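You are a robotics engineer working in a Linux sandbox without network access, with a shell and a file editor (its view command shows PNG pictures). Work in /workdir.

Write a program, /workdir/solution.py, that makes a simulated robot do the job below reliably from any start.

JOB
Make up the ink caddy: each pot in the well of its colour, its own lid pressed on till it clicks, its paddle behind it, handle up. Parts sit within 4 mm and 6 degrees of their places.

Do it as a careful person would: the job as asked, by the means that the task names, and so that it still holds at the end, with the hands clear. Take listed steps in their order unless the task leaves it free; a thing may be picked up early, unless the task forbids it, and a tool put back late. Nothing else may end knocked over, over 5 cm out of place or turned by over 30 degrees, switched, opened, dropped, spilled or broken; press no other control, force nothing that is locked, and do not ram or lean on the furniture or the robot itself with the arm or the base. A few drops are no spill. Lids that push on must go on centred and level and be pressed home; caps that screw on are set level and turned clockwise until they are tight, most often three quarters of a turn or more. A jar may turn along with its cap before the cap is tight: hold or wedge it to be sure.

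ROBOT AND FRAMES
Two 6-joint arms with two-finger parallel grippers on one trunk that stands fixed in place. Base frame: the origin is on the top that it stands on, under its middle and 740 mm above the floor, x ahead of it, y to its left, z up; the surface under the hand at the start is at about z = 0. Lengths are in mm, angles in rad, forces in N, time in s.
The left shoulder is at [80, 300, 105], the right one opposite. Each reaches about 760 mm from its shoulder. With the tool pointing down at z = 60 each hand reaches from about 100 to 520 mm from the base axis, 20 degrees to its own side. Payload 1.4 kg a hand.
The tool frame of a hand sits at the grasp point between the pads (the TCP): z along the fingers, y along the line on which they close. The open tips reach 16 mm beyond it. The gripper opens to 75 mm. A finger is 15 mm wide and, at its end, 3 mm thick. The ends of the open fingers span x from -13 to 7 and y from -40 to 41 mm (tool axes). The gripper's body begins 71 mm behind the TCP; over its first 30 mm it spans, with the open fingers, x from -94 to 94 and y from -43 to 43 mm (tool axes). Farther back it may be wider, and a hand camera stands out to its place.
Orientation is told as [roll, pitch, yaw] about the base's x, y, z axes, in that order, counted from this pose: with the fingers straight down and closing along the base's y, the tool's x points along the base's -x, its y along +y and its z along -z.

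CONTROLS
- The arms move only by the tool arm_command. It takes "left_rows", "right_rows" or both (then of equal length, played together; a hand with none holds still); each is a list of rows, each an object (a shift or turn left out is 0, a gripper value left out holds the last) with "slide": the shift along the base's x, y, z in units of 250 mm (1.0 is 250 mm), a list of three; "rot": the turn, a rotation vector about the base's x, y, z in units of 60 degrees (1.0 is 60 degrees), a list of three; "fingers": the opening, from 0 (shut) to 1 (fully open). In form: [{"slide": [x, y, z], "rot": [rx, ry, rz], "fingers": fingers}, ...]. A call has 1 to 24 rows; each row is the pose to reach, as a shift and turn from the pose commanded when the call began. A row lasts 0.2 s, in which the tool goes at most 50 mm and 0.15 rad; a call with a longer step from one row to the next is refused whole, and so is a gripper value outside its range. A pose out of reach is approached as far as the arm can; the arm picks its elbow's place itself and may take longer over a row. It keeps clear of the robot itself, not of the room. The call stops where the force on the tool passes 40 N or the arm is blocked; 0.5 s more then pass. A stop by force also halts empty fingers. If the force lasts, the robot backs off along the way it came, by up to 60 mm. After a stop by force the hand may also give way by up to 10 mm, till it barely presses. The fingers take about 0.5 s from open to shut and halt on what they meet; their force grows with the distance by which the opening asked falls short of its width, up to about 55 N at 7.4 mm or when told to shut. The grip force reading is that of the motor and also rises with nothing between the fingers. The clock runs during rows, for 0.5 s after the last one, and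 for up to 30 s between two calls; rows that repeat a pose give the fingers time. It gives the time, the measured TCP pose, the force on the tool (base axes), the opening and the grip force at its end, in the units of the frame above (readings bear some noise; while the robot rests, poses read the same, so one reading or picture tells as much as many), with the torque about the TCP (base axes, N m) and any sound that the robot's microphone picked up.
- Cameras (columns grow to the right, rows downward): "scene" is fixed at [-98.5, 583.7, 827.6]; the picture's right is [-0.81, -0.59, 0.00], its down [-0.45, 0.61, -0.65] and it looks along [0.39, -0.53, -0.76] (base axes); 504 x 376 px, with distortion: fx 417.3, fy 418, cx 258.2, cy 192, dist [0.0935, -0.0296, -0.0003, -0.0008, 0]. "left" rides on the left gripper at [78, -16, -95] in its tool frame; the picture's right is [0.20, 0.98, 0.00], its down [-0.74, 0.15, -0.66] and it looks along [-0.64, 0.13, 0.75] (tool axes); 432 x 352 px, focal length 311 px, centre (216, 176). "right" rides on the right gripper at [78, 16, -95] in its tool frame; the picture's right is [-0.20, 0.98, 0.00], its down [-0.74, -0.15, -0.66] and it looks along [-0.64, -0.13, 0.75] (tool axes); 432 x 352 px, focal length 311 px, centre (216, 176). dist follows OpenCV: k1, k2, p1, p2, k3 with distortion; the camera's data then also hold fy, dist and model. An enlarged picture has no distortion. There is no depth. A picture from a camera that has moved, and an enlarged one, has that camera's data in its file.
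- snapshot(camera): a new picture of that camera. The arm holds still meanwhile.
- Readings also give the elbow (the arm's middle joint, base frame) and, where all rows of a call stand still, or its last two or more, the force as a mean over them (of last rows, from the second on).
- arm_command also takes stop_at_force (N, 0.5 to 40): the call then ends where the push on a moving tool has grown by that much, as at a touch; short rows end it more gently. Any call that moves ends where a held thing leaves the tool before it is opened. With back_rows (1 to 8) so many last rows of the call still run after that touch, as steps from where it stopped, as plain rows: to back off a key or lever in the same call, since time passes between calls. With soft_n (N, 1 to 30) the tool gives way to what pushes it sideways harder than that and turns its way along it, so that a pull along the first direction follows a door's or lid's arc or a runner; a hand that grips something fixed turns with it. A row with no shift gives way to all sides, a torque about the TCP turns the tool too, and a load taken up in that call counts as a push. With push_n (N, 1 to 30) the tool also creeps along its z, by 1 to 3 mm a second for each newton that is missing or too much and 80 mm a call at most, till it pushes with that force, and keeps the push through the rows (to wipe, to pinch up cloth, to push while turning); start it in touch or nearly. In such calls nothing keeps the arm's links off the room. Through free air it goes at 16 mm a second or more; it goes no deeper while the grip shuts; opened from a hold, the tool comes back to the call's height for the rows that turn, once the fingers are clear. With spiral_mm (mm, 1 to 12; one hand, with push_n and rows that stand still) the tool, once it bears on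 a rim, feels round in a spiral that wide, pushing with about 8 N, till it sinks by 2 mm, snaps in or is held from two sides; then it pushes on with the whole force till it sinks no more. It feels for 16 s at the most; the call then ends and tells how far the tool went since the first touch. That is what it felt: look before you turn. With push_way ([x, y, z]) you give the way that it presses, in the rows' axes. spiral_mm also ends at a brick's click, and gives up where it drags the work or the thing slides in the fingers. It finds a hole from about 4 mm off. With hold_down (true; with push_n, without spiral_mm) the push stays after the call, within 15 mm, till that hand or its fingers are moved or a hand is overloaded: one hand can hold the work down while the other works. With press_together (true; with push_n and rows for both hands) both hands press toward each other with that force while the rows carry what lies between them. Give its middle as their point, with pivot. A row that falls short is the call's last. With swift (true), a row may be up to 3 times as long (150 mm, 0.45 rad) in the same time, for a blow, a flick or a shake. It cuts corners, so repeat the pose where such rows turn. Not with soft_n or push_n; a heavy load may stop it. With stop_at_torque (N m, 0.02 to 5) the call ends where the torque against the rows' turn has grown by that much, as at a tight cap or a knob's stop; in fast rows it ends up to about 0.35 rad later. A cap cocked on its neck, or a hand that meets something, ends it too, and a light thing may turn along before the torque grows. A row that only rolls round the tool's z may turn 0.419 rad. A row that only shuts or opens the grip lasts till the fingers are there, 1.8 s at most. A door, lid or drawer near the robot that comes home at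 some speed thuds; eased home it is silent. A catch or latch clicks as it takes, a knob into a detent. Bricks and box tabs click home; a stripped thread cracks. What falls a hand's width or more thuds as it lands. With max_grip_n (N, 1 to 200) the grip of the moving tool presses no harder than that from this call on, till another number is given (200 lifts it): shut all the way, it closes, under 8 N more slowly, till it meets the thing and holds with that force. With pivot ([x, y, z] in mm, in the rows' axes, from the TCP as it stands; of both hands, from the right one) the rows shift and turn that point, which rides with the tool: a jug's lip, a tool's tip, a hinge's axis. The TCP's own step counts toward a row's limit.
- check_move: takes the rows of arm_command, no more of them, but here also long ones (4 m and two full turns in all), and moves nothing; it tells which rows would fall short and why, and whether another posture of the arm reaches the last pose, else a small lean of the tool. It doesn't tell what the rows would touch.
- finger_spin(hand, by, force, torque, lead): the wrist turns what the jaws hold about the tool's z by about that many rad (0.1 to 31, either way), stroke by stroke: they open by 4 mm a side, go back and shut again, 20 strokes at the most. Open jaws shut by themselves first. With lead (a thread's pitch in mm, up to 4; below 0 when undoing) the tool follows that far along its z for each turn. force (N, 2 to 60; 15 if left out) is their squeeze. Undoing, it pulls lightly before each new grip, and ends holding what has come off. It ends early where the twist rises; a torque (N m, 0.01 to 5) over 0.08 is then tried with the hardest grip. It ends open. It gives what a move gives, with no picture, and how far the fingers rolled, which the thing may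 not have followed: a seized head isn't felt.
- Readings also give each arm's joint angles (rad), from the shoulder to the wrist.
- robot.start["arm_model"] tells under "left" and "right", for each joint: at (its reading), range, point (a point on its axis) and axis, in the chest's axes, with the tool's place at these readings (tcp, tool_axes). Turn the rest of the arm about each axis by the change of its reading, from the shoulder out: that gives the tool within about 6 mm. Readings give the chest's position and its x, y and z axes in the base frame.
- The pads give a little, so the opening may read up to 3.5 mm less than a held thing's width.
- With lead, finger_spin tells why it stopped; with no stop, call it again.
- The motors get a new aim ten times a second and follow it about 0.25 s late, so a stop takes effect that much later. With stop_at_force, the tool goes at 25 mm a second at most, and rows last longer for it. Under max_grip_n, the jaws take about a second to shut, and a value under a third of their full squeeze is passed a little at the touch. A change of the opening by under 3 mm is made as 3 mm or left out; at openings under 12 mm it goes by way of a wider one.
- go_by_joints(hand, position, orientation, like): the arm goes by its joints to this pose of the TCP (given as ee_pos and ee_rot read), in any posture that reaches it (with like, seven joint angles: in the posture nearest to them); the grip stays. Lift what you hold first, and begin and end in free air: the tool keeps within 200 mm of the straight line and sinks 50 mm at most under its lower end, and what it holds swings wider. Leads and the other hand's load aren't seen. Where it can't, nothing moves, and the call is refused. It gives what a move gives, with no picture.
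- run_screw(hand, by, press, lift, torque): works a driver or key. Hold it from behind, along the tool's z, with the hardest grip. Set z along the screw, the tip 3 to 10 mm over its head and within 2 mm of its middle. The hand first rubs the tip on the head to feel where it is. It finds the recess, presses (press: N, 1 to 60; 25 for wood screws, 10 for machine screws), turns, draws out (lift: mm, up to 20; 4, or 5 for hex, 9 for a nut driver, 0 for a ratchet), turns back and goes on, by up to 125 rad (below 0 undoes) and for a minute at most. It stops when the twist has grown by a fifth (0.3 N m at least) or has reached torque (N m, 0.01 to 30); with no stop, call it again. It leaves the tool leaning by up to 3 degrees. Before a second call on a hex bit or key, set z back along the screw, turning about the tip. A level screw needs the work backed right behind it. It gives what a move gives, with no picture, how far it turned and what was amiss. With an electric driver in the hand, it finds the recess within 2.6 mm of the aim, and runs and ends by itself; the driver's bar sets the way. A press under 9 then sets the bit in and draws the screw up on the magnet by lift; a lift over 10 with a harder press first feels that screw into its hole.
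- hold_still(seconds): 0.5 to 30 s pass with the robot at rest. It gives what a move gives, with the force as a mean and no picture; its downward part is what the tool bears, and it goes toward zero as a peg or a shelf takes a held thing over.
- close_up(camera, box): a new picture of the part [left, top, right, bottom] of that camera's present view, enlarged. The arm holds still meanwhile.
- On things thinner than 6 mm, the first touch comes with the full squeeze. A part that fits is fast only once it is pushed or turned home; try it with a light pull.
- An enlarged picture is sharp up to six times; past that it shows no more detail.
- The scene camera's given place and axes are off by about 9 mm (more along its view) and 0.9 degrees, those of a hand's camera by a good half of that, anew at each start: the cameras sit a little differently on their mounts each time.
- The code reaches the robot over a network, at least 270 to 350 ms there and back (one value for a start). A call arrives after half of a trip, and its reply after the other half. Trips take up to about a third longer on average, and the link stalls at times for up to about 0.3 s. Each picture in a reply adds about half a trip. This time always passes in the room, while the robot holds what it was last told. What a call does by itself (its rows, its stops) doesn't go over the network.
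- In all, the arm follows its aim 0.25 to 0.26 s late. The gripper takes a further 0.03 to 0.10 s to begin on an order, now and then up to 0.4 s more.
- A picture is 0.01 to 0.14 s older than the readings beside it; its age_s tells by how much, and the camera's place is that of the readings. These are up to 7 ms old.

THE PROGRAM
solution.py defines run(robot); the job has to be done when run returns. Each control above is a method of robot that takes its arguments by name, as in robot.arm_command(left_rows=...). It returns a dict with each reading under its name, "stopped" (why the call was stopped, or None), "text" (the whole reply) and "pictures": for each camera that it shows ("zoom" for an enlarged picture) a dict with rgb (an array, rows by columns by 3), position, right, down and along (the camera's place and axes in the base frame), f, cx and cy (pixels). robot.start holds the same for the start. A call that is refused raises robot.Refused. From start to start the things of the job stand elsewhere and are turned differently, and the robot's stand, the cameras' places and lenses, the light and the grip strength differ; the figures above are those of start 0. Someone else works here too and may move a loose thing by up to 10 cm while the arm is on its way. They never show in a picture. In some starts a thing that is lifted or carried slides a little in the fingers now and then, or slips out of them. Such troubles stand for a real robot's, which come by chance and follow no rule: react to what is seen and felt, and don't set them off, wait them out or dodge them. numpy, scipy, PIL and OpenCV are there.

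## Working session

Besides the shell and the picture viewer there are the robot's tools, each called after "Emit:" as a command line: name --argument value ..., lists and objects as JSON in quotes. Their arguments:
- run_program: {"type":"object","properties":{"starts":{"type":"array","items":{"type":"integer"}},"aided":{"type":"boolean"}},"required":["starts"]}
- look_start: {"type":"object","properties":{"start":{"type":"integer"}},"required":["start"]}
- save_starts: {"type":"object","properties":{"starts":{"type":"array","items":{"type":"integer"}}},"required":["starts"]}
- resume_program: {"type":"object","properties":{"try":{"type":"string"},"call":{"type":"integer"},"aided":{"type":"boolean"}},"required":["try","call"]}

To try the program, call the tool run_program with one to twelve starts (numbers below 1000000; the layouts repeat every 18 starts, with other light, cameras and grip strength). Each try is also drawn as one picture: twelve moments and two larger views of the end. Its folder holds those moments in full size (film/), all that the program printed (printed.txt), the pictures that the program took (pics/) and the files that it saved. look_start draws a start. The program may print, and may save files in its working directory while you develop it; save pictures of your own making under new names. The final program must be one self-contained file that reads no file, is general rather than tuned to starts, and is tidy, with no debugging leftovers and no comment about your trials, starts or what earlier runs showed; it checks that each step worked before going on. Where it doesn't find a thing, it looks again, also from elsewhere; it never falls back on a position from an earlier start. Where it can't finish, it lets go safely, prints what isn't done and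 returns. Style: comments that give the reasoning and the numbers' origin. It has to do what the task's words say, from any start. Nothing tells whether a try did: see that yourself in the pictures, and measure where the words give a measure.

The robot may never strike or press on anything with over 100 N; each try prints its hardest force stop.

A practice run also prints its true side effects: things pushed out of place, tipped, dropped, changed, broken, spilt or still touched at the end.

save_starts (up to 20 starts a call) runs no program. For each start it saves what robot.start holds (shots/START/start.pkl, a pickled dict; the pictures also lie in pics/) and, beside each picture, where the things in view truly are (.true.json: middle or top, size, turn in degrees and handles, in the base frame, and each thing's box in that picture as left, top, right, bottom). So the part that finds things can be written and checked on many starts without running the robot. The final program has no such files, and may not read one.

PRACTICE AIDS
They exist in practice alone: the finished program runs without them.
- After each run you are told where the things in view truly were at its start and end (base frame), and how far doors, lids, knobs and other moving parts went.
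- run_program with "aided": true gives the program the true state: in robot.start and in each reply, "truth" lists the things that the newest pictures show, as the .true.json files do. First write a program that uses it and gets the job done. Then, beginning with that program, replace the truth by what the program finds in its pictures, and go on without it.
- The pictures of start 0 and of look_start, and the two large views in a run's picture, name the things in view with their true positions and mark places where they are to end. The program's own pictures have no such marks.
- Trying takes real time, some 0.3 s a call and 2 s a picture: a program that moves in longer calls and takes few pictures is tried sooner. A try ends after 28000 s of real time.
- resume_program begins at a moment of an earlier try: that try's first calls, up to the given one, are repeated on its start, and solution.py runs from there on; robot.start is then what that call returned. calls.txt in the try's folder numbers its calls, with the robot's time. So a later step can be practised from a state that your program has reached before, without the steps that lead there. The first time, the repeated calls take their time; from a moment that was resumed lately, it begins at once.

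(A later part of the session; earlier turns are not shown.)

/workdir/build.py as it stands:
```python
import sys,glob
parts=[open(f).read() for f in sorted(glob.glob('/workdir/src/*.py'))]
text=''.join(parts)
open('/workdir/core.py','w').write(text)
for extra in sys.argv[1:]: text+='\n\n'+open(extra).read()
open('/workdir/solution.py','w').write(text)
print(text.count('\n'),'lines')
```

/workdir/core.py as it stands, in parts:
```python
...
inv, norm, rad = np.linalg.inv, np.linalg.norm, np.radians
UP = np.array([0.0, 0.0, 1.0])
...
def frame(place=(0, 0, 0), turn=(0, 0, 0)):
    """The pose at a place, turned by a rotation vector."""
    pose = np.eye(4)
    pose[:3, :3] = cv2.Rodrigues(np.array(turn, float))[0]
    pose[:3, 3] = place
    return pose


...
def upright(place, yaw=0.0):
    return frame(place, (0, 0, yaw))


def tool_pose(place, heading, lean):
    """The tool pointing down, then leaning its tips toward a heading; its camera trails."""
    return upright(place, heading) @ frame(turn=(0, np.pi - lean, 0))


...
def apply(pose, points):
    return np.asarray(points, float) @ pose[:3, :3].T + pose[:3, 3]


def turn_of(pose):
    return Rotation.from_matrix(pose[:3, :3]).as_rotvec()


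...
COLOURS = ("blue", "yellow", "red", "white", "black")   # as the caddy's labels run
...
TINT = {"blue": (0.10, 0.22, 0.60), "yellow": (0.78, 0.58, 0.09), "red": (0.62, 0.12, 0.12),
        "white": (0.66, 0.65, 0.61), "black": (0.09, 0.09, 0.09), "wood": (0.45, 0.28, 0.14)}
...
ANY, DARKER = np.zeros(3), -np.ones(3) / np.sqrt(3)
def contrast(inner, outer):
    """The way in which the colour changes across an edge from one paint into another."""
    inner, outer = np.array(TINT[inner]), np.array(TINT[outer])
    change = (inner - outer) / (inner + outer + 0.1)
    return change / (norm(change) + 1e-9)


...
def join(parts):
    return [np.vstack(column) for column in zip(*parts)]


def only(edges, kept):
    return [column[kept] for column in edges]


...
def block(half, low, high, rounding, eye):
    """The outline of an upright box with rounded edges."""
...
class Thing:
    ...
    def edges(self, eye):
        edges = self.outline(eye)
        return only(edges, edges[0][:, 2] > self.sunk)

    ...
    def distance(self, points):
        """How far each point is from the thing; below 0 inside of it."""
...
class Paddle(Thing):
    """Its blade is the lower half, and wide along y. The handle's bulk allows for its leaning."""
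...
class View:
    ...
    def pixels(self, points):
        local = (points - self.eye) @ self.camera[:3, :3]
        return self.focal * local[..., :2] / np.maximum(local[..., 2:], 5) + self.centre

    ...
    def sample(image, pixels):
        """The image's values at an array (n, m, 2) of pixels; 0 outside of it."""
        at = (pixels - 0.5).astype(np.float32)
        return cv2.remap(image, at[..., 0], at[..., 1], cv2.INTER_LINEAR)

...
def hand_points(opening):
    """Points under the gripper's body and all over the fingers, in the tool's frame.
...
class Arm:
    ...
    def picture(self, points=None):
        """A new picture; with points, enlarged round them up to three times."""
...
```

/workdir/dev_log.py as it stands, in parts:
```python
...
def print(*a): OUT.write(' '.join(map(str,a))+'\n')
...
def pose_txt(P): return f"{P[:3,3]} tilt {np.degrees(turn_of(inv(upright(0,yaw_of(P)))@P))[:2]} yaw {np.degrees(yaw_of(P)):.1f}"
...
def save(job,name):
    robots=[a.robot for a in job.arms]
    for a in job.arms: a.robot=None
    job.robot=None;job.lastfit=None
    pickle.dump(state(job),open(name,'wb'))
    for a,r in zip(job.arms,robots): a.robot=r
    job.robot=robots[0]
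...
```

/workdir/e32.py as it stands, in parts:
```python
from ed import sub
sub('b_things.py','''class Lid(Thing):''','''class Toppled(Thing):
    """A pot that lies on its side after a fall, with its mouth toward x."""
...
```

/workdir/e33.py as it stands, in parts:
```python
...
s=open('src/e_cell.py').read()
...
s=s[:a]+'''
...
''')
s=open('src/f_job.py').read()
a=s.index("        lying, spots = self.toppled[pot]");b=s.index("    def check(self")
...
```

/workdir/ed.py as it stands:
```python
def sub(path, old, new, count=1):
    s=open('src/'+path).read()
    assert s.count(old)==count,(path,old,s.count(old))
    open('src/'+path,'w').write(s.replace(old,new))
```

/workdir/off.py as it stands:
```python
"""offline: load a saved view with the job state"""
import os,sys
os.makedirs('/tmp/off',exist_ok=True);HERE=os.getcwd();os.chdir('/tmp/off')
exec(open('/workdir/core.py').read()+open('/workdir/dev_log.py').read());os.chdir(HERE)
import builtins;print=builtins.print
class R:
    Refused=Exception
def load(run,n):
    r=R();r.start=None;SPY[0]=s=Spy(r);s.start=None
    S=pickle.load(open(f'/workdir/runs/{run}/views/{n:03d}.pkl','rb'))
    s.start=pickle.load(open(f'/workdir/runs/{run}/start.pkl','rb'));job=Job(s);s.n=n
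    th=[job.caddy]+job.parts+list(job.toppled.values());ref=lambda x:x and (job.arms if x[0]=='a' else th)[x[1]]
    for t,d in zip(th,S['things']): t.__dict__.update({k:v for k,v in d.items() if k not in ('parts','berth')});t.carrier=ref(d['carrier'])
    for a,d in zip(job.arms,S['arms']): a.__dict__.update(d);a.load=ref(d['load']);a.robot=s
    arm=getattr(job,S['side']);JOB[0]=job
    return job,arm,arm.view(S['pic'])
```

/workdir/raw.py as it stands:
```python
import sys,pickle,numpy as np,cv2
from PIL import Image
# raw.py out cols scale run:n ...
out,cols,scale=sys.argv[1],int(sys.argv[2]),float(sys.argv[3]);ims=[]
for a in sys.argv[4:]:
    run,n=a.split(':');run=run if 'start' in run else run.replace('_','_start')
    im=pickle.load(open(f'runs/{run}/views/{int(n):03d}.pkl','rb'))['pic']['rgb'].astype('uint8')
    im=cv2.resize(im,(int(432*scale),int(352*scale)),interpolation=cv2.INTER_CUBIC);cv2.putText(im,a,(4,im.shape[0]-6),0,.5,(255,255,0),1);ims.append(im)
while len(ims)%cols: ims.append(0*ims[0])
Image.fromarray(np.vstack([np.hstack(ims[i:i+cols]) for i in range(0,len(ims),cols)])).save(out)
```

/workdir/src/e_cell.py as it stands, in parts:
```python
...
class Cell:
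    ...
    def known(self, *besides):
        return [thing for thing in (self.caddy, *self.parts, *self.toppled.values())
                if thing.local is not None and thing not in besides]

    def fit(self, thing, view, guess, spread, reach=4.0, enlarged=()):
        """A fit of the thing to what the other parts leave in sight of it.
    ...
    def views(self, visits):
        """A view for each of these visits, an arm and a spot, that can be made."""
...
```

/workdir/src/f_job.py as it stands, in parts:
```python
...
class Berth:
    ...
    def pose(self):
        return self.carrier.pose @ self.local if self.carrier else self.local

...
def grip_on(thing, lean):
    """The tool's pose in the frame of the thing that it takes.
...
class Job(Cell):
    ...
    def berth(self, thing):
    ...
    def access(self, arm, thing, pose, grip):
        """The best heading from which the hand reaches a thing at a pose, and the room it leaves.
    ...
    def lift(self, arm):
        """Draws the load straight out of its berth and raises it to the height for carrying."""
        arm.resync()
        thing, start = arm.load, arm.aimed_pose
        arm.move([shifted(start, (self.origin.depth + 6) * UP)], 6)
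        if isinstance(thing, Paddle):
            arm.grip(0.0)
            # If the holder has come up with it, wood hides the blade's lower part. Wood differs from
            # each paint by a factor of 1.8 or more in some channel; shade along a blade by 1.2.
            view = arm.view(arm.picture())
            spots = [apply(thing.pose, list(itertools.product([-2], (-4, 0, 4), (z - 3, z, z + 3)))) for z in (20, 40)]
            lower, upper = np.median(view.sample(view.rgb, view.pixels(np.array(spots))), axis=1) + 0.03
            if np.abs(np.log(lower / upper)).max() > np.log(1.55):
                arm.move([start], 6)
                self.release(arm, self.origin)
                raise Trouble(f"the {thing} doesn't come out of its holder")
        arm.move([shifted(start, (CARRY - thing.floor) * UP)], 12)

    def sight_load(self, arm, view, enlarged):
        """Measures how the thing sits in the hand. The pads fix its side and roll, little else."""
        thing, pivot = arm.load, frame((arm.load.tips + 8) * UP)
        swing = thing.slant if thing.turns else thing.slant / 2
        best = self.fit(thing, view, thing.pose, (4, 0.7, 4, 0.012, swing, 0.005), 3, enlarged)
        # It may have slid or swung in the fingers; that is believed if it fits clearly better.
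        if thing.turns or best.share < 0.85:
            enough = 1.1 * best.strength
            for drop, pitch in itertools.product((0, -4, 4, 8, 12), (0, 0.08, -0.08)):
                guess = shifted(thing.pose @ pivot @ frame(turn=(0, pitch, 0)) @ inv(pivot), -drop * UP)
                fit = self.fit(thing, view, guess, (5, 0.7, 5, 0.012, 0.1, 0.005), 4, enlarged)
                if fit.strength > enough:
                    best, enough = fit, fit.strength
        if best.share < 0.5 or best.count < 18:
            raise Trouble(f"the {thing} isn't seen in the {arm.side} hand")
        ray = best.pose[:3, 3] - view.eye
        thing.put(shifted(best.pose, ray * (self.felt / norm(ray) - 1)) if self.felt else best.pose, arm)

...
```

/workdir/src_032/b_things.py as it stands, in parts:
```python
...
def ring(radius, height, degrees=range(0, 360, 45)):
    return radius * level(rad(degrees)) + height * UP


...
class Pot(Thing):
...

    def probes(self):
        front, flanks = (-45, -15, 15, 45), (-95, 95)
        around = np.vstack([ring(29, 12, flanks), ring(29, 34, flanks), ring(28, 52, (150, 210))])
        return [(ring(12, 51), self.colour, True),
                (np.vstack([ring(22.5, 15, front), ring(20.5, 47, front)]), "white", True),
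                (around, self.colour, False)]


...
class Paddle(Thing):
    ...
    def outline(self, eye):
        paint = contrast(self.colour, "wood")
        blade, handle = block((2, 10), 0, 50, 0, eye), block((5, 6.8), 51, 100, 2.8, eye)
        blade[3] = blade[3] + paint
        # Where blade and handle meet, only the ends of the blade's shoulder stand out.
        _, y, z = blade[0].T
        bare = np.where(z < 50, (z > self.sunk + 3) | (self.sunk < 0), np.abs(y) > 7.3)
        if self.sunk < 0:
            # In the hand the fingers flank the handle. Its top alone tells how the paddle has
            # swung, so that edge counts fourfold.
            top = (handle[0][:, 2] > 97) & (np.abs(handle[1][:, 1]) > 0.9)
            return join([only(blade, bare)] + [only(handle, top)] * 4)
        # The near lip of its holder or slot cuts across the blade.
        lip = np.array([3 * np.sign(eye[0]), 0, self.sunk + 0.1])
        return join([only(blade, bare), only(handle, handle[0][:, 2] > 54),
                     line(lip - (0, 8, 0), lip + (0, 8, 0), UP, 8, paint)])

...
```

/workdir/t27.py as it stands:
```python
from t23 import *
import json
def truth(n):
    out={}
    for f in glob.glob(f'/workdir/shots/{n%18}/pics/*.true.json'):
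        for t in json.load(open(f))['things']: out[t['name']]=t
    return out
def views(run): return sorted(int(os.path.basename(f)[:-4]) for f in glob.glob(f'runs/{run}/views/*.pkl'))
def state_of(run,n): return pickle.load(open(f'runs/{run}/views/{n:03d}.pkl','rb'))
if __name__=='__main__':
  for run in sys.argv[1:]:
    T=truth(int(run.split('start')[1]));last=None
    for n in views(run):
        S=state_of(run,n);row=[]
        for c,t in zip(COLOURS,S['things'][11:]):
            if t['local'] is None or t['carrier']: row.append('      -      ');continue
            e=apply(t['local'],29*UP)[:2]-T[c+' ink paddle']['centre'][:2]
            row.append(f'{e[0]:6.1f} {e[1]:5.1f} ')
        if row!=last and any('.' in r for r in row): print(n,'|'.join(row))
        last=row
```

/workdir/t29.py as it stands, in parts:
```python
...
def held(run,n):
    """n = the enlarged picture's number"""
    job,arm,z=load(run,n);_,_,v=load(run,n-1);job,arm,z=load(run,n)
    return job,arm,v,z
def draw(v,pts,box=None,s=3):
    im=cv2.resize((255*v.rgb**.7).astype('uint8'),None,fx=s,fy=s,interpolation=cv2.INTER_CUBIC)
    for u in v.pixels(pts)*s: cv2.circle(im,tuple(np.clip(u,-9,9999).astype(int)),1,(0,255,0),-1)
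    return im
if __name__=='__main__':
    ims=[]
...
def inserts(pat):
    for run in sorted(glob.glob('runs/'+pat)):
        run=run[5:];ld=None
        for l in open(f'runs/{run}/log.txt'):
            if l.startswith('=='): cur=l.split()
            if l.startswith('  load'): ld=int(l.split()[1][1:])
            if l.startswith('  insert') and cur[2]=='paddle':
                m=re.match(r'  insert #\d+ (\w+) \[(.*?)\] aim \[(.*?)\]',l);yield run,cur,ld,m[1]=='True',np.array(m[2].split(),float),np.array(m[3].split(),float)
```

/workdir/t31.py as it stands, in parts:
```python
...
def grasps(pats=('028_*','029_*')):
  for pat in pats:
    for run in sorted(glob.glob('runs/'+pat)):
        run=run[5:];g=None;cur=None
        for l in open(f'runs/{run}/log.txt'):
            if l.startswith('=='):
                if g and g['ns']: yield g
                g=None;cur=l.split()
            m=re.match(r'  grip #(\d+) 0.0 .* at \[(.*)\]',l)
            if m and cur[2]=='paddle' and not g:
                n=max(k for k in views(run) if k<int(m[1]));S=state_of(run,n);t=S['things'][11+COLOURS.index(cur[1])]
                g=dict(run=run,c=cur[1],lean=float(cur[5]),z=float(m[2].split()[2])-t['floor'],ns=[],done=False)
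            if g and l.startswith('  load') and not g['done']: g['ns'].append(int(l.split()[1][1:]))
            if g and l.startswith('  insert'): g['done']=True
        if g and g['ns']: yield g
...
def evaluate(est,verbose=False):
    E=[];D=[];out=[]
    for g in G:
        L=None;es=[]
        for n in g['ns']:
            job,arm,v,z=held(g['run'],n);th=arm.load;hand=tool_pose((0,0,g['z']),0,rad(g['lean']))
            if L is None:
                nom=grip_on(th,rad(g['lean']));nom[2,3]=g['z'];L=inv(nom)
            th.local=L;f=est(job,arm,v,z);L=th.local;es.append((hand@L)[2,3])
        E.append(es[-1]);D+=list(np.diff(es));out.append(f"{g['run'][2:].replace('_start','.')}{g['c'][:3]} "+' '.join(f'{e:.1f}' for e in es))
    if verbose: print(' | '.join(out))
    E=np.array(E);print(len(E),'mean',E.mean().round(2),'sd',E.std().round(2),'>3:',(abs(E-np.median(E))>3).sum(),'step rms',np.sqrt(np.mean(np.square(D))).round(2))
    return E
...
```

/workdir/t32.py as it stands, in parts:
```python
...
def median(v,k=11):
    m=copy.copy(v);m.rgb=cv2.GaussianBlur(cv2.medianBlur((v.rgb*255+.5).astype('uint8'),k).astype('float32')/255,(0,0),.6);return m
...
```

View /workdir/pics/m.png

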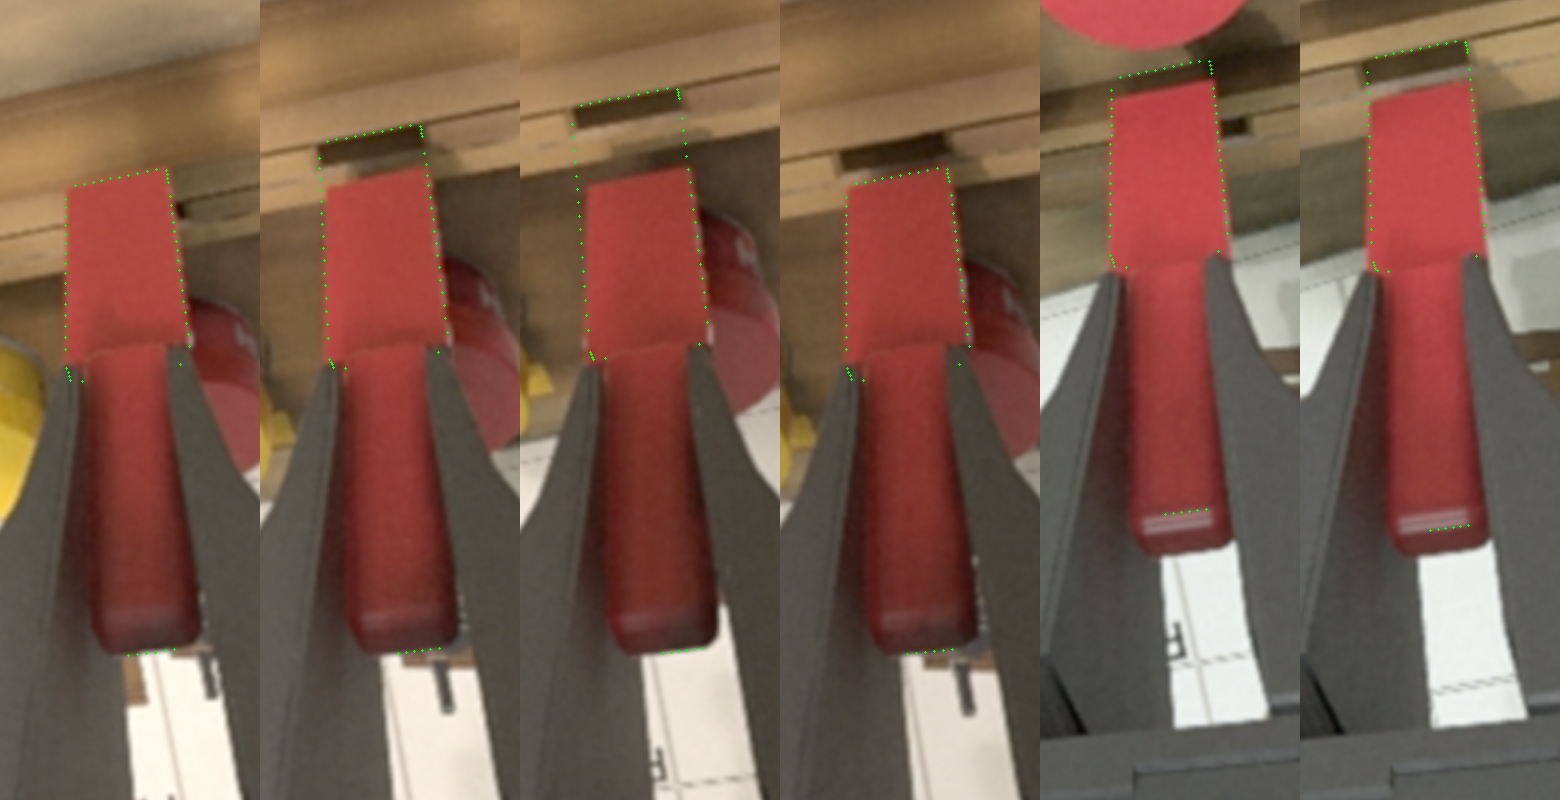

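```bash
cd /workdir && python3 build.py >/dev/null && cat > t48.py <<'E'
from t29 import *
import off,time
off.print=lambda *a:None
def grasps(pats):
  for pat in pats:
    for run in sorted(glob.glob('runs/'+pat)):
        run=run[5:];g=None;cur=None
        for l in open(f'runs/{run}/log.txt'):
            if l.startswith('=='):
                if g and g['ns']: yield g
                g=None;cur=l.split()
            m=re.match(r'  grip #(\d+) 0.0 .* at \[(.*)\]',l)
            if m and cur[2]=='paddle' and not g:
                n=max(k for k in views(run) if k<int(m[1]));S=state_of(run,n);t=S['things'][11+COLOURS.index(cur[1])]
                g=dict(run=run,c=cur[1],lean=float(cur[5]),z=float(m[2].split()[2])-t['floor'],ns=[],done=False)
            if g and l.startswith('  load') and not g['done']: g['ns'].append(int(l.split()[1][1:]))
            if g and l.startswith('  insert'): g['done']=True
        if g and g['ns']: yield g
def evaluate(colour,tag,verbose=False,pats=('029_*','030_*','033_*'),most=4):
    E=[];D=[];out=[];SH=[]
    for g in grasps(pats):
        if g['c']!=colour: continue
        L=None;es=[]
        for n in g['ns'][:most]:
            job,arm,v,z=held(g['run'],n);th=arm.load;hand=tool_pose((0,0,g['z']),0,rad(g['lean']))
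            if L is None:
                nom=grip_on(th,rad(g['lean']));nom[2,3]=g['z'];L=inv(nom)
            th.local=L
            try: job.sight_load(arm,v,[z])
            except Trouble: out.append('FAIL')
            L=th.local;es.append((hand@L)[[0,2],3]);SH.append(min(off.RECENT[::-1],key=lambda f:norm(turn_of(inv(f.pose)@th.pose))).share)
        es=np.array(es);E.append(es[-1,1]);D+=list(norm(np.diff(es,axis=0),axis=1));out.append(f"{g['run'][1:].replace('_start','.')} "+' '.join(f'{e:.1f}' for e in es[:,1]))
    if verbose: print(' | '.join(out))
    E=np.array(E);print(colour,tag,len(E),'median',np.median(E).round(2),'sd',E.std().round(2),'>3:',(abs(E-np.median(E))>3).sum(),'step rms',np.sqrt(np.mean(np.square(D))).round(2),'jumps',(np.array(D)>1.5).sum(),'share',np.mean(SH).round(2),np.min(SH).round(2),flush=True)
def variant(k):
    def outline(self,eye):
        paint=contrast(self.colour,'wood')
        if k and self.colour in('blue','yellow','red'):
            paint=np.log(np.array(TINT[self.colour])+.05)-np.log(np.array(TINT['wood'])+.05);paint=paint-paint.mean();paint/=norm(paint)
        blade,handle=block((2,10),0,50,0,eye),block((5,6.8),51,100,2.8,eye);blade[3]=blade[3]+paint
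        if k==2 and self.colour in('blue','yellow','red'): handle[3]=handle[3]+paint
        _,y,z=blade[0].T;bare=np.where(z<50,(z>self.sunk+3)|(self.sunk<0),np.abs(y)>7.3)
        top=(handle[0][:,2]>97)&(np.abs(handle[1][:,1])>.9)
        return join([only(blade,bare)]+[only(handle,top)]*4)
    return outline
if __name__=='__main__':
    old=Paddle.outline
    for k in map(int,sys.argv[2:]):
        new=variant(k);Paddle.outline=lambda s,e:new(s,e) if s.sunk<0 else old(s,e)
        evaluate(sys.argv[1],k,True)
E
(OMP_NUM_THREADS=1 python3 t48.py red 0 > /tmp/a.txt & OMP_NUM_THREADS=1 python3 t48.py red 1 2 > /tmp/b.txt; wait); cat /tmp/a.txt /tmp/b.txt
```

```text
29.10 -4.6 -3.1 | 29.11 -2.4 -6.3 -6.2 | 29.11 -0.1 -0.1 -0.1 | 29.17 -3.0 -3.0 -3.0 | 29.4 3.3 3.1 2.6 2.8 | 29.4 -2.2 -3.5 -3.6 | 29.7 -6.0 -4.9 -4.9 -4.9 | 30.15 -6.0 -5.1 -4.8 -5.0 | 30.36 -9.3 -6.5 -7.2 -7.3 | 30.40 -3.3 -3.7 -4.0 -3.9 | 30.41 -2.7 -2.3 -2.3 | 30.42 -4.7 -6.2 -3.5 | 33.56 -5.4 -3.5 -14.0 -5.8 | 33.57 -3.0 -3.0 -3.0 | 33.58 -2.9 -6.9 -6.1 -6.0 | 33.62 -3.6 -2.8 -2.8 -2.8 | 33.63 -10.0 -6.9 -6.9 | 33.66 -4.4 -3.2 -3.2 | 33.67 -2.6 -2.7 -2.7 | 33.68 -6.8 -4.9 -5.0 -5.0 | 33.68 -1.0 -0.6 -0.5 | 33.70 -5.8 -4.7 -4.6
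red 0 22 median -3.55 sd 2.29 >3: 5 step rms 3.39 jumps 20 share 0.78 0.56
29.10 -2.6 -2.9 | 29.11 -2.2 -4.1 -4.1 | 29.11 0.0 0.0 0.0 | 29.17 -2.9 -3.0 -3.0 | 29.4 3.9 3.9 3.9 3.9 | 29.4 -2.0 -2.1 -2.1 | 29.7 -5.0 -4.7 -4.7 -4.6 | 30.15 -4.2 -3.3 -3.2 -3.2 | 30.36 -3.3 -2.9 -3.0 -3.0 | 30.40 -3.1 -3.3 -3.6 -3.5 | 30.41 -1.9 -1.9 -1.9 | 30.42 -2.2 -2.2 -2.2 | 33.56 -2.9 -2.2 -2.0 -2.4 | 33.57 -2.7 -2.8 -2.8 | 33.58 -2.4 -2.5 -3.0 -2.8 | 33.62 -2.6 -2.5 -2.5 -2.6 | 33.63 -3.4 -3.1 -3.0 | 33.66 -3.4 -3.0 -2.9 | 33.67 -2.7 -2.7 -2.7 | 33.68 -4.6 -4.9 -5.0 -5.0 | 33.68 -0.6 -0.4 -0.3 | 33.70 -4.4 -4.3 -4.3
red 1 22 median -2.84 sd 1.81 >3: 1 step rms 0.59 jumps 1 share 0.86 0.64
29.10 -2.6 -2.9 | 29.11 -3.8 -4.1 -4.1 | 29.11 -0.0 -0.0 -0.0 | 29.17 -3.0 -3.1 -3.1 | 29.4 3.1 3.0 3.7 3.7 | 29.4 -2.1 -2.2 -2.2 | 29.7 -5.1 -4.9 -4.7 -4.7 | 30.15 -4.1 -3.3 -3.3 -3.3 | 30.36 -3.0 -3.0 -6.3 -5.9 | 30.40 -3.2 -3.4 -3.7 -3.6 | 30.41 -1.9 -1.9 -2.0 | 30.42 -2.2 -2.2 -2.3 | 33.56 -2.0 -2.1 -2.0 -2.4 | 33.57 -3.3 -3.2 -3.1 | 33.58 -2.4 -2.6 -3.1 -2.8 | 33.62 -2.5 -2.3 -2.4 -2.5 | 33.63 -3.5 -3.1 -3.1 | 33.66 -3.1 -3.0 -3.0 | 33.67 -2.1 -2.4 -2.4 | 33.68 -8.4 -8.1 -8.2 -8.0 | 33.68 -4.0 -1.2 -0.4 | 33.70 -7.8 -7.2 -7.3
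red 2 22 median -2.93 sd 2.35 >3: 4 step rms 0.84 jumps 2 share 0.82 0.62
```

```bash
cd /workdir && export OMP_NUM_THREADS=1; ( (python3 t48.py blue 0 1;python3 t48.py white 0) > /tmp/a.txt & (python3 t48.py yellow 0 1; python3 t48.py black 0) > /tmp/b.txt; wait); cat /tmp/a.txt /tmp/b.txt | awk '!/\|/ || NR==5 || NR==11'
```

```text
blue 0 33 median -2.36 sd 2.7 >3: 3 step rms 0.3 jumps 0 share 0.89 0.75
blue 1 33 median -2.34 sd 2.66 >3: 2 step rms 0.57 jumps 2 share 0.88 0.74
29.10 -1.2 -1.1 | 29.11 -4.5 -4.6 -4.6 | 29.17 -1.4 -1.5 -1.4 -1.3 | 29.4 -3.4 -4.6 | 29.7 -1.4 -1.3 -1.6 -1.6 | 30.15 -1.8 -1.7 -1.8 -1.8 | 30.36 -0.9 -0.0 | 30.40 -2.8 -2.7 -2.1 -2.0 | 30.41 0.5 0.7 1.0 0.6 | 30.42 -0.6 -0.7 | 33.56 -3.3 -2.6 -2.2 -1.8 | 33.57 0.3 0.2 0.2 | 33.58 -1.9 -1.6 -1.6 -1.7 | 33.62 0.0 0.3 | 33.63 -0.7 -0.6 | 33.66 0.1 -0.0 -0.0 | 33.67 0.1 0.2 0.2 0.3 | 33.68 -4.4 -3.9 -3.9 | 33.70 -2.1 -2.2 -2.3
white 0 19 median -1.3 sd 1.56 >3: 2 step rms 0.38 jumps 0 share 0.9 0.78
yellow 0 28 median -1.78 sd 1.78 >3: 1 step rms 1.34 jumps 5 share 0.82 0.6
yellow 1 28 median -3.22 sd 2.58 >3: 5 step rms 0.68 jumps 3 share 0.76 0.6
29.10 -2.3 -1.7 -1.4 | 29.11 -4.5 -4.0 -4.0 | 29.17 -2.9 -2.8 -2.8 -2.8 | 29.4 -2.5 -2.6 | 29.4 -0.2 -0.4 -0.5 | 29.7 -4.3 -4.5 -4.4 | 30.15 -5.1 -4.3 -3.5 -2.7 | 30.36 -5.3 -6.1 -5.5 | 30.40 -3.8 -3.8 -3.9 -3.9 | 30.40 -0.9 -0.8 -0.7 -0.7 | 30.41 -5.5 -4.6 -3.8 -7.7 | 30.42 -2.5 -2.5 -4.0 -4.0 | 33.56 -4.4 -3.8 -2.7 | 33.57 -1.8 -2.3 -3.8 | 33.58 -2.7 -2.7 -2.7 -2.7 | 33.58 -0.2 -0.2 -0.2 | 33.63 -3.4 -3.5 | 33.66 -2.9 -2.9 | 33.67 -3.2 -2.2 -3.1 -2.1 | 33.68 -9.6 -9.2 -9.2 | 33.70 -3.6 -3.7 -3.7
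black 0 21 median -2.95 sd 2.1 >3: 2 step rms 1.04 jumps 3 share 0.88 0.74
```

```bash
cd /workdir && sed -n 1p /tmp/b.txt; cat > t49.py <<'E'
from t48 import *
ims=[]
for a in sys.argv[1:]:
    run,c=a.split(':');run=run.replace('_','_start')
    g=[g for g in grasps([run]) if g['c']==c][0];L=None
    for n in g['ns'][:4]:
        job,arm,v,z=held(run,n);th=arm.load
        if L is None:
            nom=grip_on(th,rad(g['lean']));nom[2,3]=g['z'];L=inv(nom)
        th.local=L;job.sight_load(arm,v,[z]);L=th.local
        pts=apply(th.pose,th.edges(apply(inv(th.pose),v.eye))[0]);cc=int(v.pixels(pts)[:,0].mean()*3)
        im=draw(v,pts)[100:900,cc-95:cc+95].copy();cv2.putText(im,f'{L[0,3]:.1f} {L[2,3]:.1f}',(5,790),0,.7,(255,255,0),2);ims.append(im)
Image.fromarray(np.hstack(ims)).save('pics/m.png')
E
```

```text
29.10 -3.8 -3.5 -3.4 | 29.11 -2.9 -2.8 -2.9 | 29.11 0.6 0.8 0.8 | 29.17 -2.3 -2.8 -2.8 -2.8 | 29.17 -1.1 -0.6 -1.1 -1.0 | 29.4 -1.9 -1.7 -1.7 | 29.7 -5.1 -4.6 -4.8 | 30.15 -3.0 -2.9 | 30.36 -4.2 -4.9 -6.9 | 30.36 0.4 0.5 | 30.40 -1.7 -3.4 | 30.41 -1.4 -1.3 -1.4 -1.3 | 30.41 -0.0 0.1 0.1 | 30.42 -1.9 -1.8 -1.8 -1.9 | 33.56 -0.8 -0.6 | 33.57 -0.9 -1.2 -0.9 -1.2 | 33.57 -0.7 -1.0 | 33.58 -1.2 -1.5 -1.4 | 33.62 -3.5 -3.2 -3.1 | 33.62 0.2 0.2 0.2 | 33.63 -2.4 -2.1 -2.3 | 33.66 -3.5 -4.2 -3.9 | 33.67 -4.0 -2.4 -2.1 -2.1 | 33.67 -0.5 -0.2 -0.3 -0.2 | 33.68 -3.6 -3.6 -3.6 | 33.68 1.0 1.1 | 33.70 -3.1 -3.0 -3.0 | 33.70 -1.0 -1.1 -1.1
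```

```bash
cd /workdir && python3 t49.py 030_36:yellow 030_40:yellow 033_66:yellow >/dev/null; cp pics/m.png pics/m2.png; python3 t49.py 030_41:black 033_68:black >/dev/null
```

```text
(no output)
```

View /workdir/pics/m2.png

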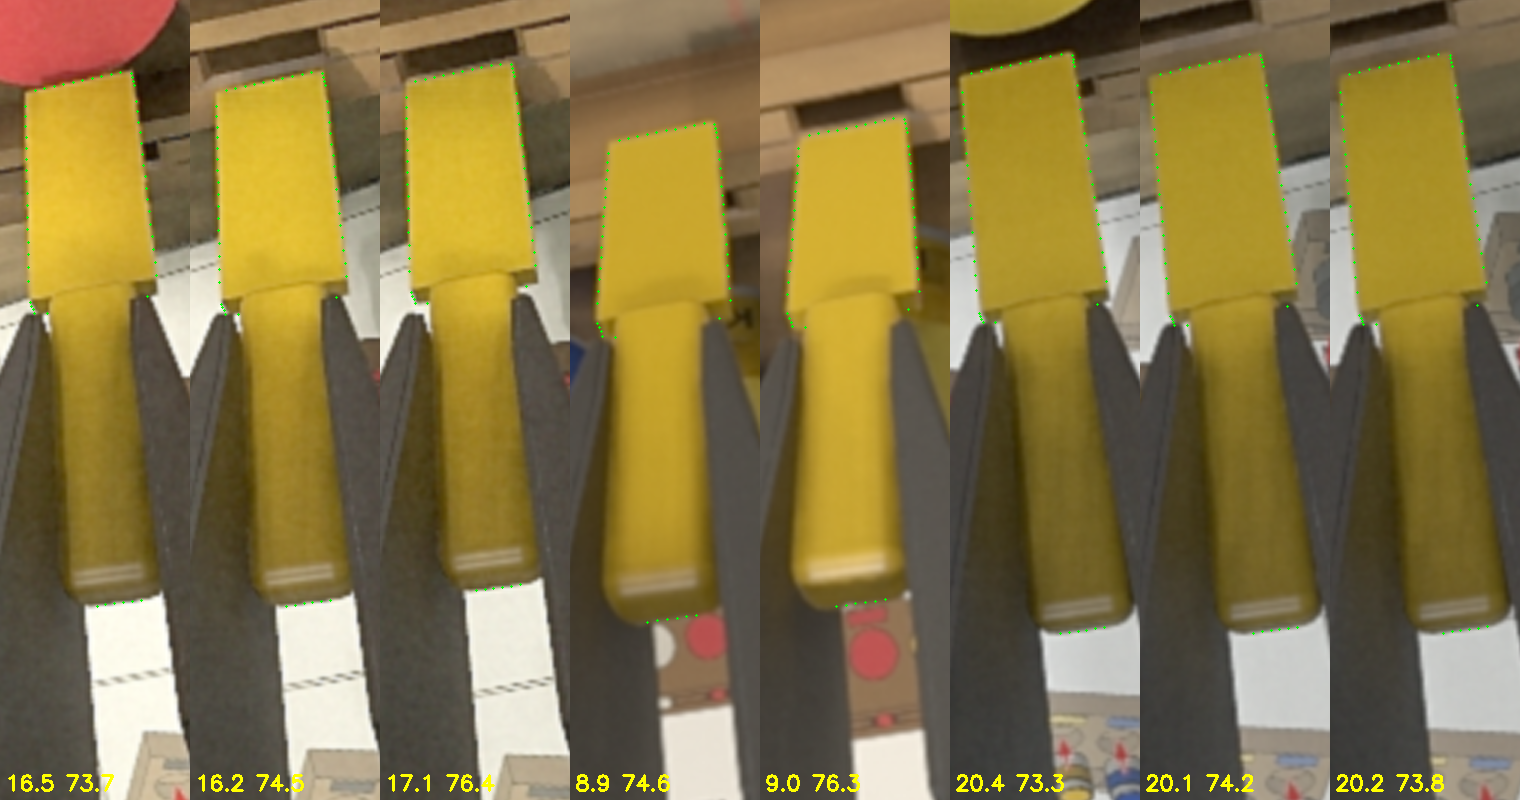

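View /workdir/pics/m.png

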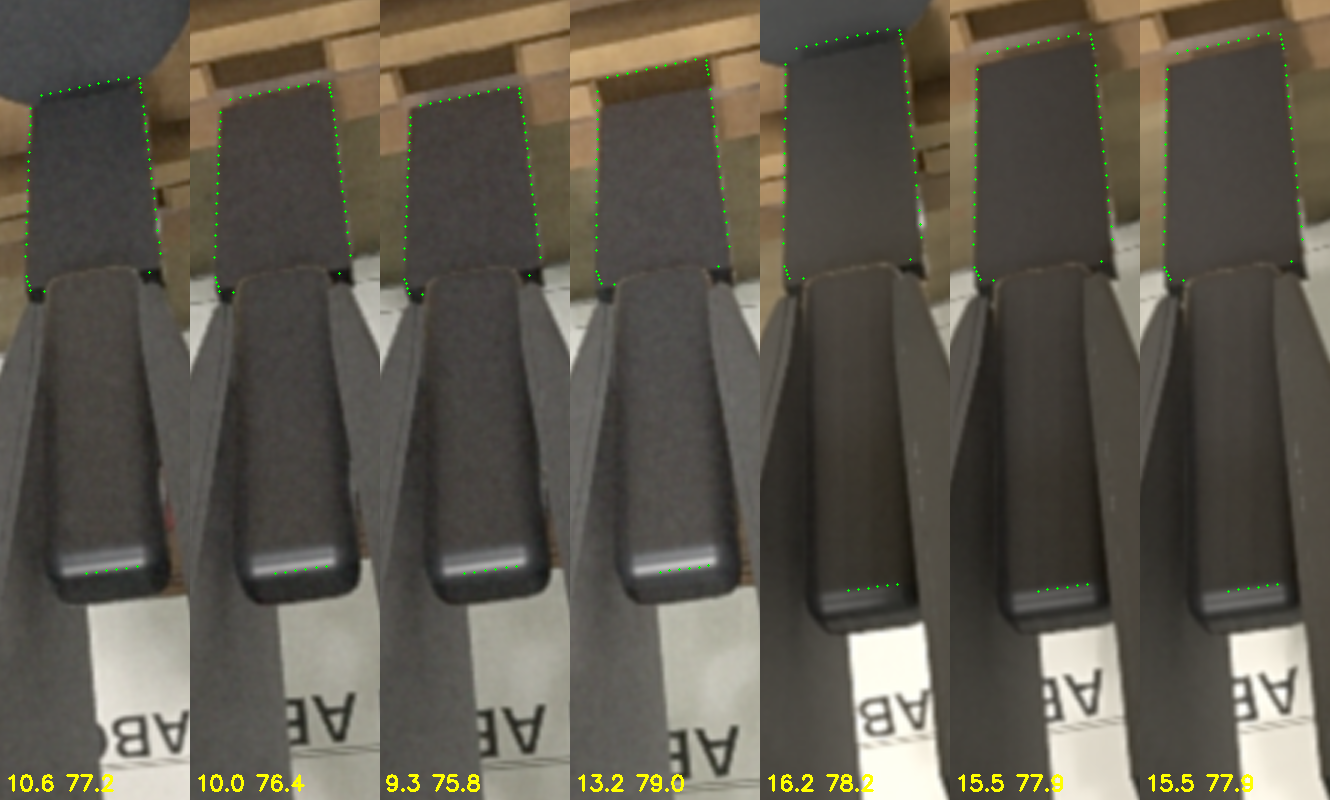

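```bash
cd /workdir && cat > t50.py <<'E'
from t48 import *
def variant(mix,topk):
    def outline(self,eye):
        paint=contrast(self.colour,'wood');paint=paint-mix*paint.mean();paint/=norm(paint)
        blade,handle=block((2,10),0,50,0,eye),block((5,6.8),51,100,2.8,eye);blade[3]=blade[3]+paint
        if topk: handle[3]=handle[3]+DARKER
        _,y,z=blade[0].T;bare=np.where(z<50,(z>self.sunk+3)|(self.sunk<0),np.abs(y)>7.3)
        top=(handle[0][:,2]>97)&(np.abs(handle[1][:,1])>.9)
        return join([only(blade,bare)]+[only(handle,top)]*4)
    return outline
old=Paddle.outline
for k in sys.argv[2:]:
    new=variant(*map(float,k.split(',')));Paddle.outline=lambda s,e:new(s,e) if s.sunk<0 else old(s,e)
    evaluate(sys.argv[1],k,True)
E
export OMP_NUM_THREADS=1; ( python3 t50.py black 0,1 0.75,0 > /tmp/a.txt & python3 t50.py black 0.75,1 0.9,1 > /tmp/b.txt; wait); cat /tmp/a.txt /tmp/b.txt
```

```text
29.10 -2.3 -1.7 -1.4 | 29.11 -4.5 -4.0 -4.0 | 29.17 -2.9 -2.8 -2.8 -2.9 | 29.4 -2.5 -2.7 | 29.4 -0.2 -0.4 -0.5 | 29.7 -4.3 -4.4 -4.4 | 30.15 -5.1 -4.3 -3.5 -13.0 | 30.36 -6.6 -7.2 -6.7 | 30.40 -3.8 -3.8 -3.9 -3.9 | 30.40 -0.9 -0.8 -0.7 -0.7 | 30.41 -6.1 -5.2 -4.5 -8.6 | 30.42 -2.4 -2.5 -3.9 -4.1 | 33.56 -4.4 -3.8 -2.8 | 33.57 -1.8 -2.3 -3.8 | 33.58 -2.7 -2.7 -2.7 -2.7 | 33.58 -0.2 -0.2 -0.2 | 33.63 -3.4 -3.5 | 33.66 -2.9 -2.9 | 33.67 -3.2 -2.2 -3.1 -2.1 | 33.68 -9.6 -9.2 -9.2 | 33.70 -3.6 -3.7 -3.7
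black 0,1 21 median -3.45 sd 3.03 >3: 5 step rms 1.75 jumps 4 share 0.87 0.74
29.10 -2.3 -1.7 -1.4 | 29.11 -4.5 -4.0 -4.0 | 29.17 -3.0 -2.9 -2.8 -2.9 | 29.4 -2.5 -2.7 | 29.4 -0.2 -0.4 -0.4 | 29.7 -8.6 -8.1 -8.1 | 30.15 -5.0 -4.3 -3.5 -5.7 | 30.36 -5.4 -5.4 -5.4 | 30.40 -3.8 -3.9 -4.0 -3.9 | 30.40 -0.9 -0.8 -0.7 -0.7 | 30.41 -2.8 -4.6 -3.7 -5.5 | 30.42 -2.5 -2.5 -2.6 -2.5 | 33.56 -4.3 -3.9 -2.8 | 33.57 -1.7 -2.3 -2.2 | 33.58 -2.7 -2.8 -11.2 -12.0 | 33.58 -0.2 -0.3 -0.2 | 33.63 -3.3 -3.4 | 33.66 -3.0 -3.0 | 33.67 -3.2 -2.2 -2.6 -2.1 | 33.68 -4.1 -4.7 -4.8 | 33.70 -3.6 -3.7 -3.7
black 0.75,0 21 median -2.99 sd 2.63 >3: 2 step rms 1.49 jumps 5 share 0.88 0.67
29.10 -2.3 -1.7 -1.4 | 29.11 -4.5 -4.0 -4.0 | 29.17 -3.0 -2.9 -2.8 -2.9 | 29.4 -2.6 -2.7 | 29.4 -0.2 -0.4 -0.4 | 29.7 -8.4 -8.1 -7.9 | 30.15 -5.0 -4.3 -3.5 -7.1 | 30.36 -6.8 -6.6 -6.8 | 30.40 -3.8 -6.8 -7.1 -7.0 | 30.40 -0.9 -0.8 -0.7 -0.7 | 30.41 -2.8 -2.4 -1.5 -8.9 | 30.42 -2.5 -2.5 -2.6 -2.5 | 33.56 -8.9 -7.5 -2.8 | 33.57 -1.6 -2.3 -2.2 | 33.58 -2.7 -2.8 -2.7 -2.7 | 33.58 -0.2 -0.3 -0.3 | 33.63 -3.3 -3.4 | 33.66 -2.9 -3.0 | 33.67 -3.2 -2.2 -2.7 -2.1 | 33.68 -4.1 -4.8 -4.8 | 33.70 -3.6 -3.7 -3.7
black 0.75,1 21 median -2.88 sd 2.43 >3: 5 step rms 1.84 jumps 4 share 0.88 0.66
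29.10 -2.3 -1.7 -1.4 | 29.11 -4.5 -4.1 -4.0 | 29.17 -3.4 -2.9 -2.9 -2.9 | 29.4 -2.6 -2.7 | 29.4 -0.1 -0.3 -0.4 | 29.7 -4.4 -4.5 -4.4 | 30.15 -5.1 -3.6 -3.4 -2.7 | 30.36 -6.8 -6.7 -6.9 | 30.40 -3.8 -4.1 -4.1 -4.1 | 30.40 -0.7 -0.7 -0.6 -0.6 | 30.41 -6.1 -4.3 -4.4 -4.5 | 30.42 -2.4 -2.5 -2.6 -2.7 | 33.56 -4.4 -2.9 -2.9 | 33.57 -1.8 -2.3 -2.3 | 33.58 -2.8 -2.8 -2.7 -2.7 | 33.58 -0.2 -0.4 -0.3 | 33.63 -3.3 -3.5 | 33.66 0.1 -3.0 | 33.67 -7.8 -2.2 -2.1 -2.2 | 33.68 -4.1 -4.8 -4.8 | 33.70 -3.5 -3.6 -3.7
black 0.9,1 21 median -2.87 sd 1.54 >3: 1 step rms 1.18 jumps 5 share 0.87 0.7
```

```bash
cd /workdir && python3 - <<'E'
from ed import sub
sub('b_things.py','''        paint = contrast(self.colour, "wood")
        blade, handle = block((2, 10), 0, 50, 0, eye), block((5, 6.8), 51, 100, 2.8, eye)
        blade[3] = blade[3] + paint
''','''        paint = contrast(self.colour, "wood")
        blade, handle = block((2, 10), 0, 50, 0, eye), block((5, 6.8), 51, 100, 2.8, eye)
        if self.sunk < 0:
            # Over its slot, a dark blade is told from the dark of the slot by its hue alone.
            paint = paint - 0.9 * min(0, paint.mean())
            handle[3] = handle[3] + DARKER * (self.colour == "black")
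        blade[3] = blade[3] + paint / norm(paint)
''')
sub('b_things.py','''    def probes(self):
        return [(np.vstack([ring(2, z, (-60, 60)) for z in (38, 46, 58, 66)]), self.colour, True),
''','''    def painted(self, view, pose, height):
        """Whether the blade shows the same paint at a height as it does 20 mm farther up.

        Wood differs from each paint by a factor of 1.8 in some channel, shade on a blade by 1.2.
        """
        spots = np.array([[(-2, y, z) for y in range(-6, 7, 2)] for z in (height, height + 20)])
        lower, upper = np.median(view.sample(view.rgb, view.pixels(apply(pose, spots))), axis=1) + 0.03
        return np.abs(np.log(lower / upper)).max() < np.log(1.45)

    def probes(self):
        return [(np.vstack([ring(2, z, (-60, 60)) for z in (38, 46, 58, 66)]), self.colour, True),
''')
sub('f_job.py','''            # If the holder has come up with it, wood hides the blade's lower part. Wood differs from
            # each paint by a factor of 1.8 or more in some channel; shade along a blade by 1.2.
            view = arm.view(arm.picture())
            spots = [apply(thing.pose, list(itertools.product([-2], (-4, 0, 4), (z - 3, z, z + 3)))) for z in (20, 40)]
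            lower, upper = np.median(view.sample(view.rgb, view.pixels(np.array(spots))), axis=1) + 0.03
            if np.abs(np.log(lower / upper)).max() > np.log(1.55):
''','''            # If the holder has come up with it, wood hides the blade's lower part.
            if not thing.painted(arm.view(arm.picture()), thing.pose, 20):
''')
sub('f_job.py','''        thing, pivot = arm.load, frame((arm.load.tips + 8) * UP)
''','''        def worth(fit):
            # A fit that takes an edge of the slot for a paddle's foot has no paint over that foot.
            return fit.strength * (0.6 if isinstance(thing, Paddle) and not thing.painted(view, fit.pose, 2) else 1)

        thing, pivot = arm.load, frame((arm.load.tips + 8) * UP)
''')
sub('f_job.py','''enough = 1.1 * best.strength''','''enough = 1.1 * worth(best)''')
sub('f_job.py','''                if fit.strength > enough:
                    best, enough = fit, fit.strength
''','''                if worth(fit) > enough:
                    best, enough = fit, worth(fit)
''')
E
python3 build.py; cat > t51.py <<'E'
from t48 import *
for c in sys.argv[1:]: evaluate(c,'',c in('black','red'))
E
export OMP_NUM_THREADS=1; ( python3 t51.py black white yellow > /tmp/a.txt & python3 t51.py red blue > /tmp/b.txt; wait); cat /tmp/a.txt /tmp/b.txt
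```

```text
1650 lines
29.10 -2.3 -1.7 -1.4 | 29.11 -4.5 -4.1 -4.0 | 29.17 -3.4 -2.9 -2.9 -2.9 | 29.4 -2.6 -2.7 | 29.4 -0.1 -0.3 -0.4 | 29.7 -4.4 -4.5 -4.4 | 30.15 -5.1 -3.6 -3.4 -2.7 | 30.36 -6.8 -6.7 -6.9 | 30.40 -3.8 -4.1 -4.1 -4.1 | 30.40 -0.7 -0.7 -0.6 -0.6 | 30.41 -6.4 -4.3 -4.5 -4.5 | 30.42 -2.4 -2.5 -2.6 -2.7 | 33.56 -4.4 -2.9 -2.9 | 33.57 -1.8 -2.3 -2.3 | 33.58 -2.8 -2.8 -2.7 -2.7 | 33.58 -0.2 -0.4 -0.3 | 33.63 -3.3 -3.5 | 33.66 0.1 -3.0 | 33.67 -7.8 -2.2 -2.1 -2.2 | 33.68 -4.1 -4.8 -4.8 | 33.70 -3.5 -3.6 -3.7
black  21 median -2.87 sd 1.54 >3: 1 step rms 1.19 jumps 5 share 0.87 0.7
white  19 median -1.3 sd 1.56 >3: 2 step rms 0.38 jumps 0 share 0.9 0.78
yellow  28 median -1.78 sd 1.73 >3: 1 step rms 0.48 jumps 2 share 0.82 0.61
29.10 -2.7 -2.9 | 29.11 -2.2 -4.2 -4.1 | 29.11 0.0 -0.0 -0.0 | 29.17 -3.0 -3.0 -3.0 | 29.4 3.9 3.9 4.0 3.9 | 29.4 -2.1 -2.2 -2.1 | 29.7 -5.0 -4.8 -4.7 -4.7 | 30.15 -3.7 -3.5 -3.5 -3.4 | 30.36 -3.4 -3.0 -3.1 -3.1 | 30.40 -3.2 -3.3 -3.6 -3.5 | 30.41 -1.9 -1.9 -2.0 | 30.42 -2.4 -2.4 -2.4 | 33.56 -1.9 -2.2 -2.2 -2.4 | 33.57 -2.8 -2.9 -2.8 | 33.58 -2.5 -2.6 -3.1 -3.2 | 33.62 -2.7 -2.6 -2.6 -2.6 | 33.63 -3.1 -3.1 -3.1 | 33.66 -3.4 -3.0 -3.0 | 33.67 -2.7 -2.7 -2.7 | 33.68 -8.5 -6.5 -5.0 -5.0 | 33.68 -0.7 -0.4 -0.4 | 33.70 -4.8 -4.6 -4.4
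red  22 median -2.91 sd 1.83 >3: 1 step rms 0.7 jumps 3 share 0.85 0.63
blue  33 median -2.34 sd 2.69 >3: 3 step rms 0.27 jumps 0 share 0.88 0.73
```

```bash
cd /workdir && ls runs/033_start57/views | sed -n '/3[12]/p' | tr '\n' ' '; grep -n "^3[23][0-9]\|^ *3[23][0-9]" runs/033_start57/calls.txt | sed -n 1,12p | cut -c1-150; cat > t52.py <<'E'
from off import *
np.set_printoptions(precision=1)
job,arm,view=load('033_start57',323);t=job.lids[1]
print([ (p.colour,pose_txt(p.pose)) for p in job.paddles], t.pose[:3,3])
for lean in (10,14,18,22,26):
    h,room=job.access(arm,t,t.pose,grip_on(t,rad(lean)));P=upright(t.pose[:3,3],h)@grip_on(t,rad(lean));pts=hand_points(68)
    d=[(p.distance(apply(P,pts)).min().round(1),str(p),pts[p.distance(apply(P,pts)).argmin()]) for p in job.known(t)]
    print(lean,np.degrees(h).round(),room.round(1),sorted(d,key=lambda x:x[0])[:2],P[:3,3], job.access(arm,t,job.berth(t).pose,grip_on(t,rad(lean))))
E
python3 t52.py; python3 raw.py pics/m.png 3 1.2 033_57:321 033_57:323 033_57:333
```

```text
032.pkl 131.pkl 231.pkl 310.pkl 317.pkl 321.pkl 323.pkl 325.pkl 431.pkl 531.pkl 320:320 672.2 s arm_command
321:321 672.6 s snapshot
322:322 677.2 s arm_command
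323:323 677.6 s snapshot
324:324 681.1 s arm_command
325:325 681.5 s snapshot
326:326 684.1 s arm_command
327:327 686.6 s arm_command
328:328 688.2 s arm_command
329:329 689.5 s arm_command
330:330 690.7 s arm_command
331:331 694.1 s arm_command
[('blue', '[ 386.6 -357.2    8.2] tilt [-0.7 -2.5] yaw -8.7'), ('yellow', '[ 406.9 -227.8    9.2] tilt [ 0.1 -1.6] yaw -7.8'), ('red', '[ 392.6 -313.2    7.1] tilt [ 0.5 -3.8] yaw -8.7'), ('white', '[ 380.3 -404.6    9.4] tilt [-0.2  3.1] yaw -6.5'), ('black', '[ 404.7 -278.5    9.7] tilt [0.1 0.4] yaw -6.8')] [ 317.2 -227.2    7.5]
10 63.0 10.0 [(np.float64(15.7), 'yellow paddle', array([-53., -52., -71.])), (np.float64(26.0), 'caddy', array([-47.9,  43.8, -14. ]))] [ 316.8 -228.    27.5] (None, -inf)
14 13.0 7.5 [(np.float64(8.5), 'yellow paddle', array([-97., -34., -50.])), (np.float64(9.1), 'black paddle', array([-86., -52., -50.]))] [ 315.2 -227.7   27.7] (np.float64(0.8863198805766124), np.float64(10.0))
18 13.0 9.8 [(np.float64(9.7), 'black paddle', array([-97., -52., -50.])), (np.float64(10.7), 'yellow paddle', array([-97., -34., -50.]))] [ 314.  -228.    27.9] (np.float64(0.8863198805766124), np.float64(10.0))
22 13.0 10.0 [(np.float64(9.6), 'black paddle', array([-97., -52., -50.])), (np.float64(11.1), 'white lid', array([  8.9, -41.8,  -5. ]))] [ 312.8 -228.2   28. ] (np.float64(0.8863198805766124), np.float64(10.0))
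26 13.0 10.0 [(np.float64(10.4), 'white lid', array([  8.9, -41.8,  -5. ])), (np.float64(14.2), 'black paddle', array([-97., -52., -50.]))] [ 311.7 -228.5   28. ] (np.float64(0.8863198805766124), np.float64(10.0))
```

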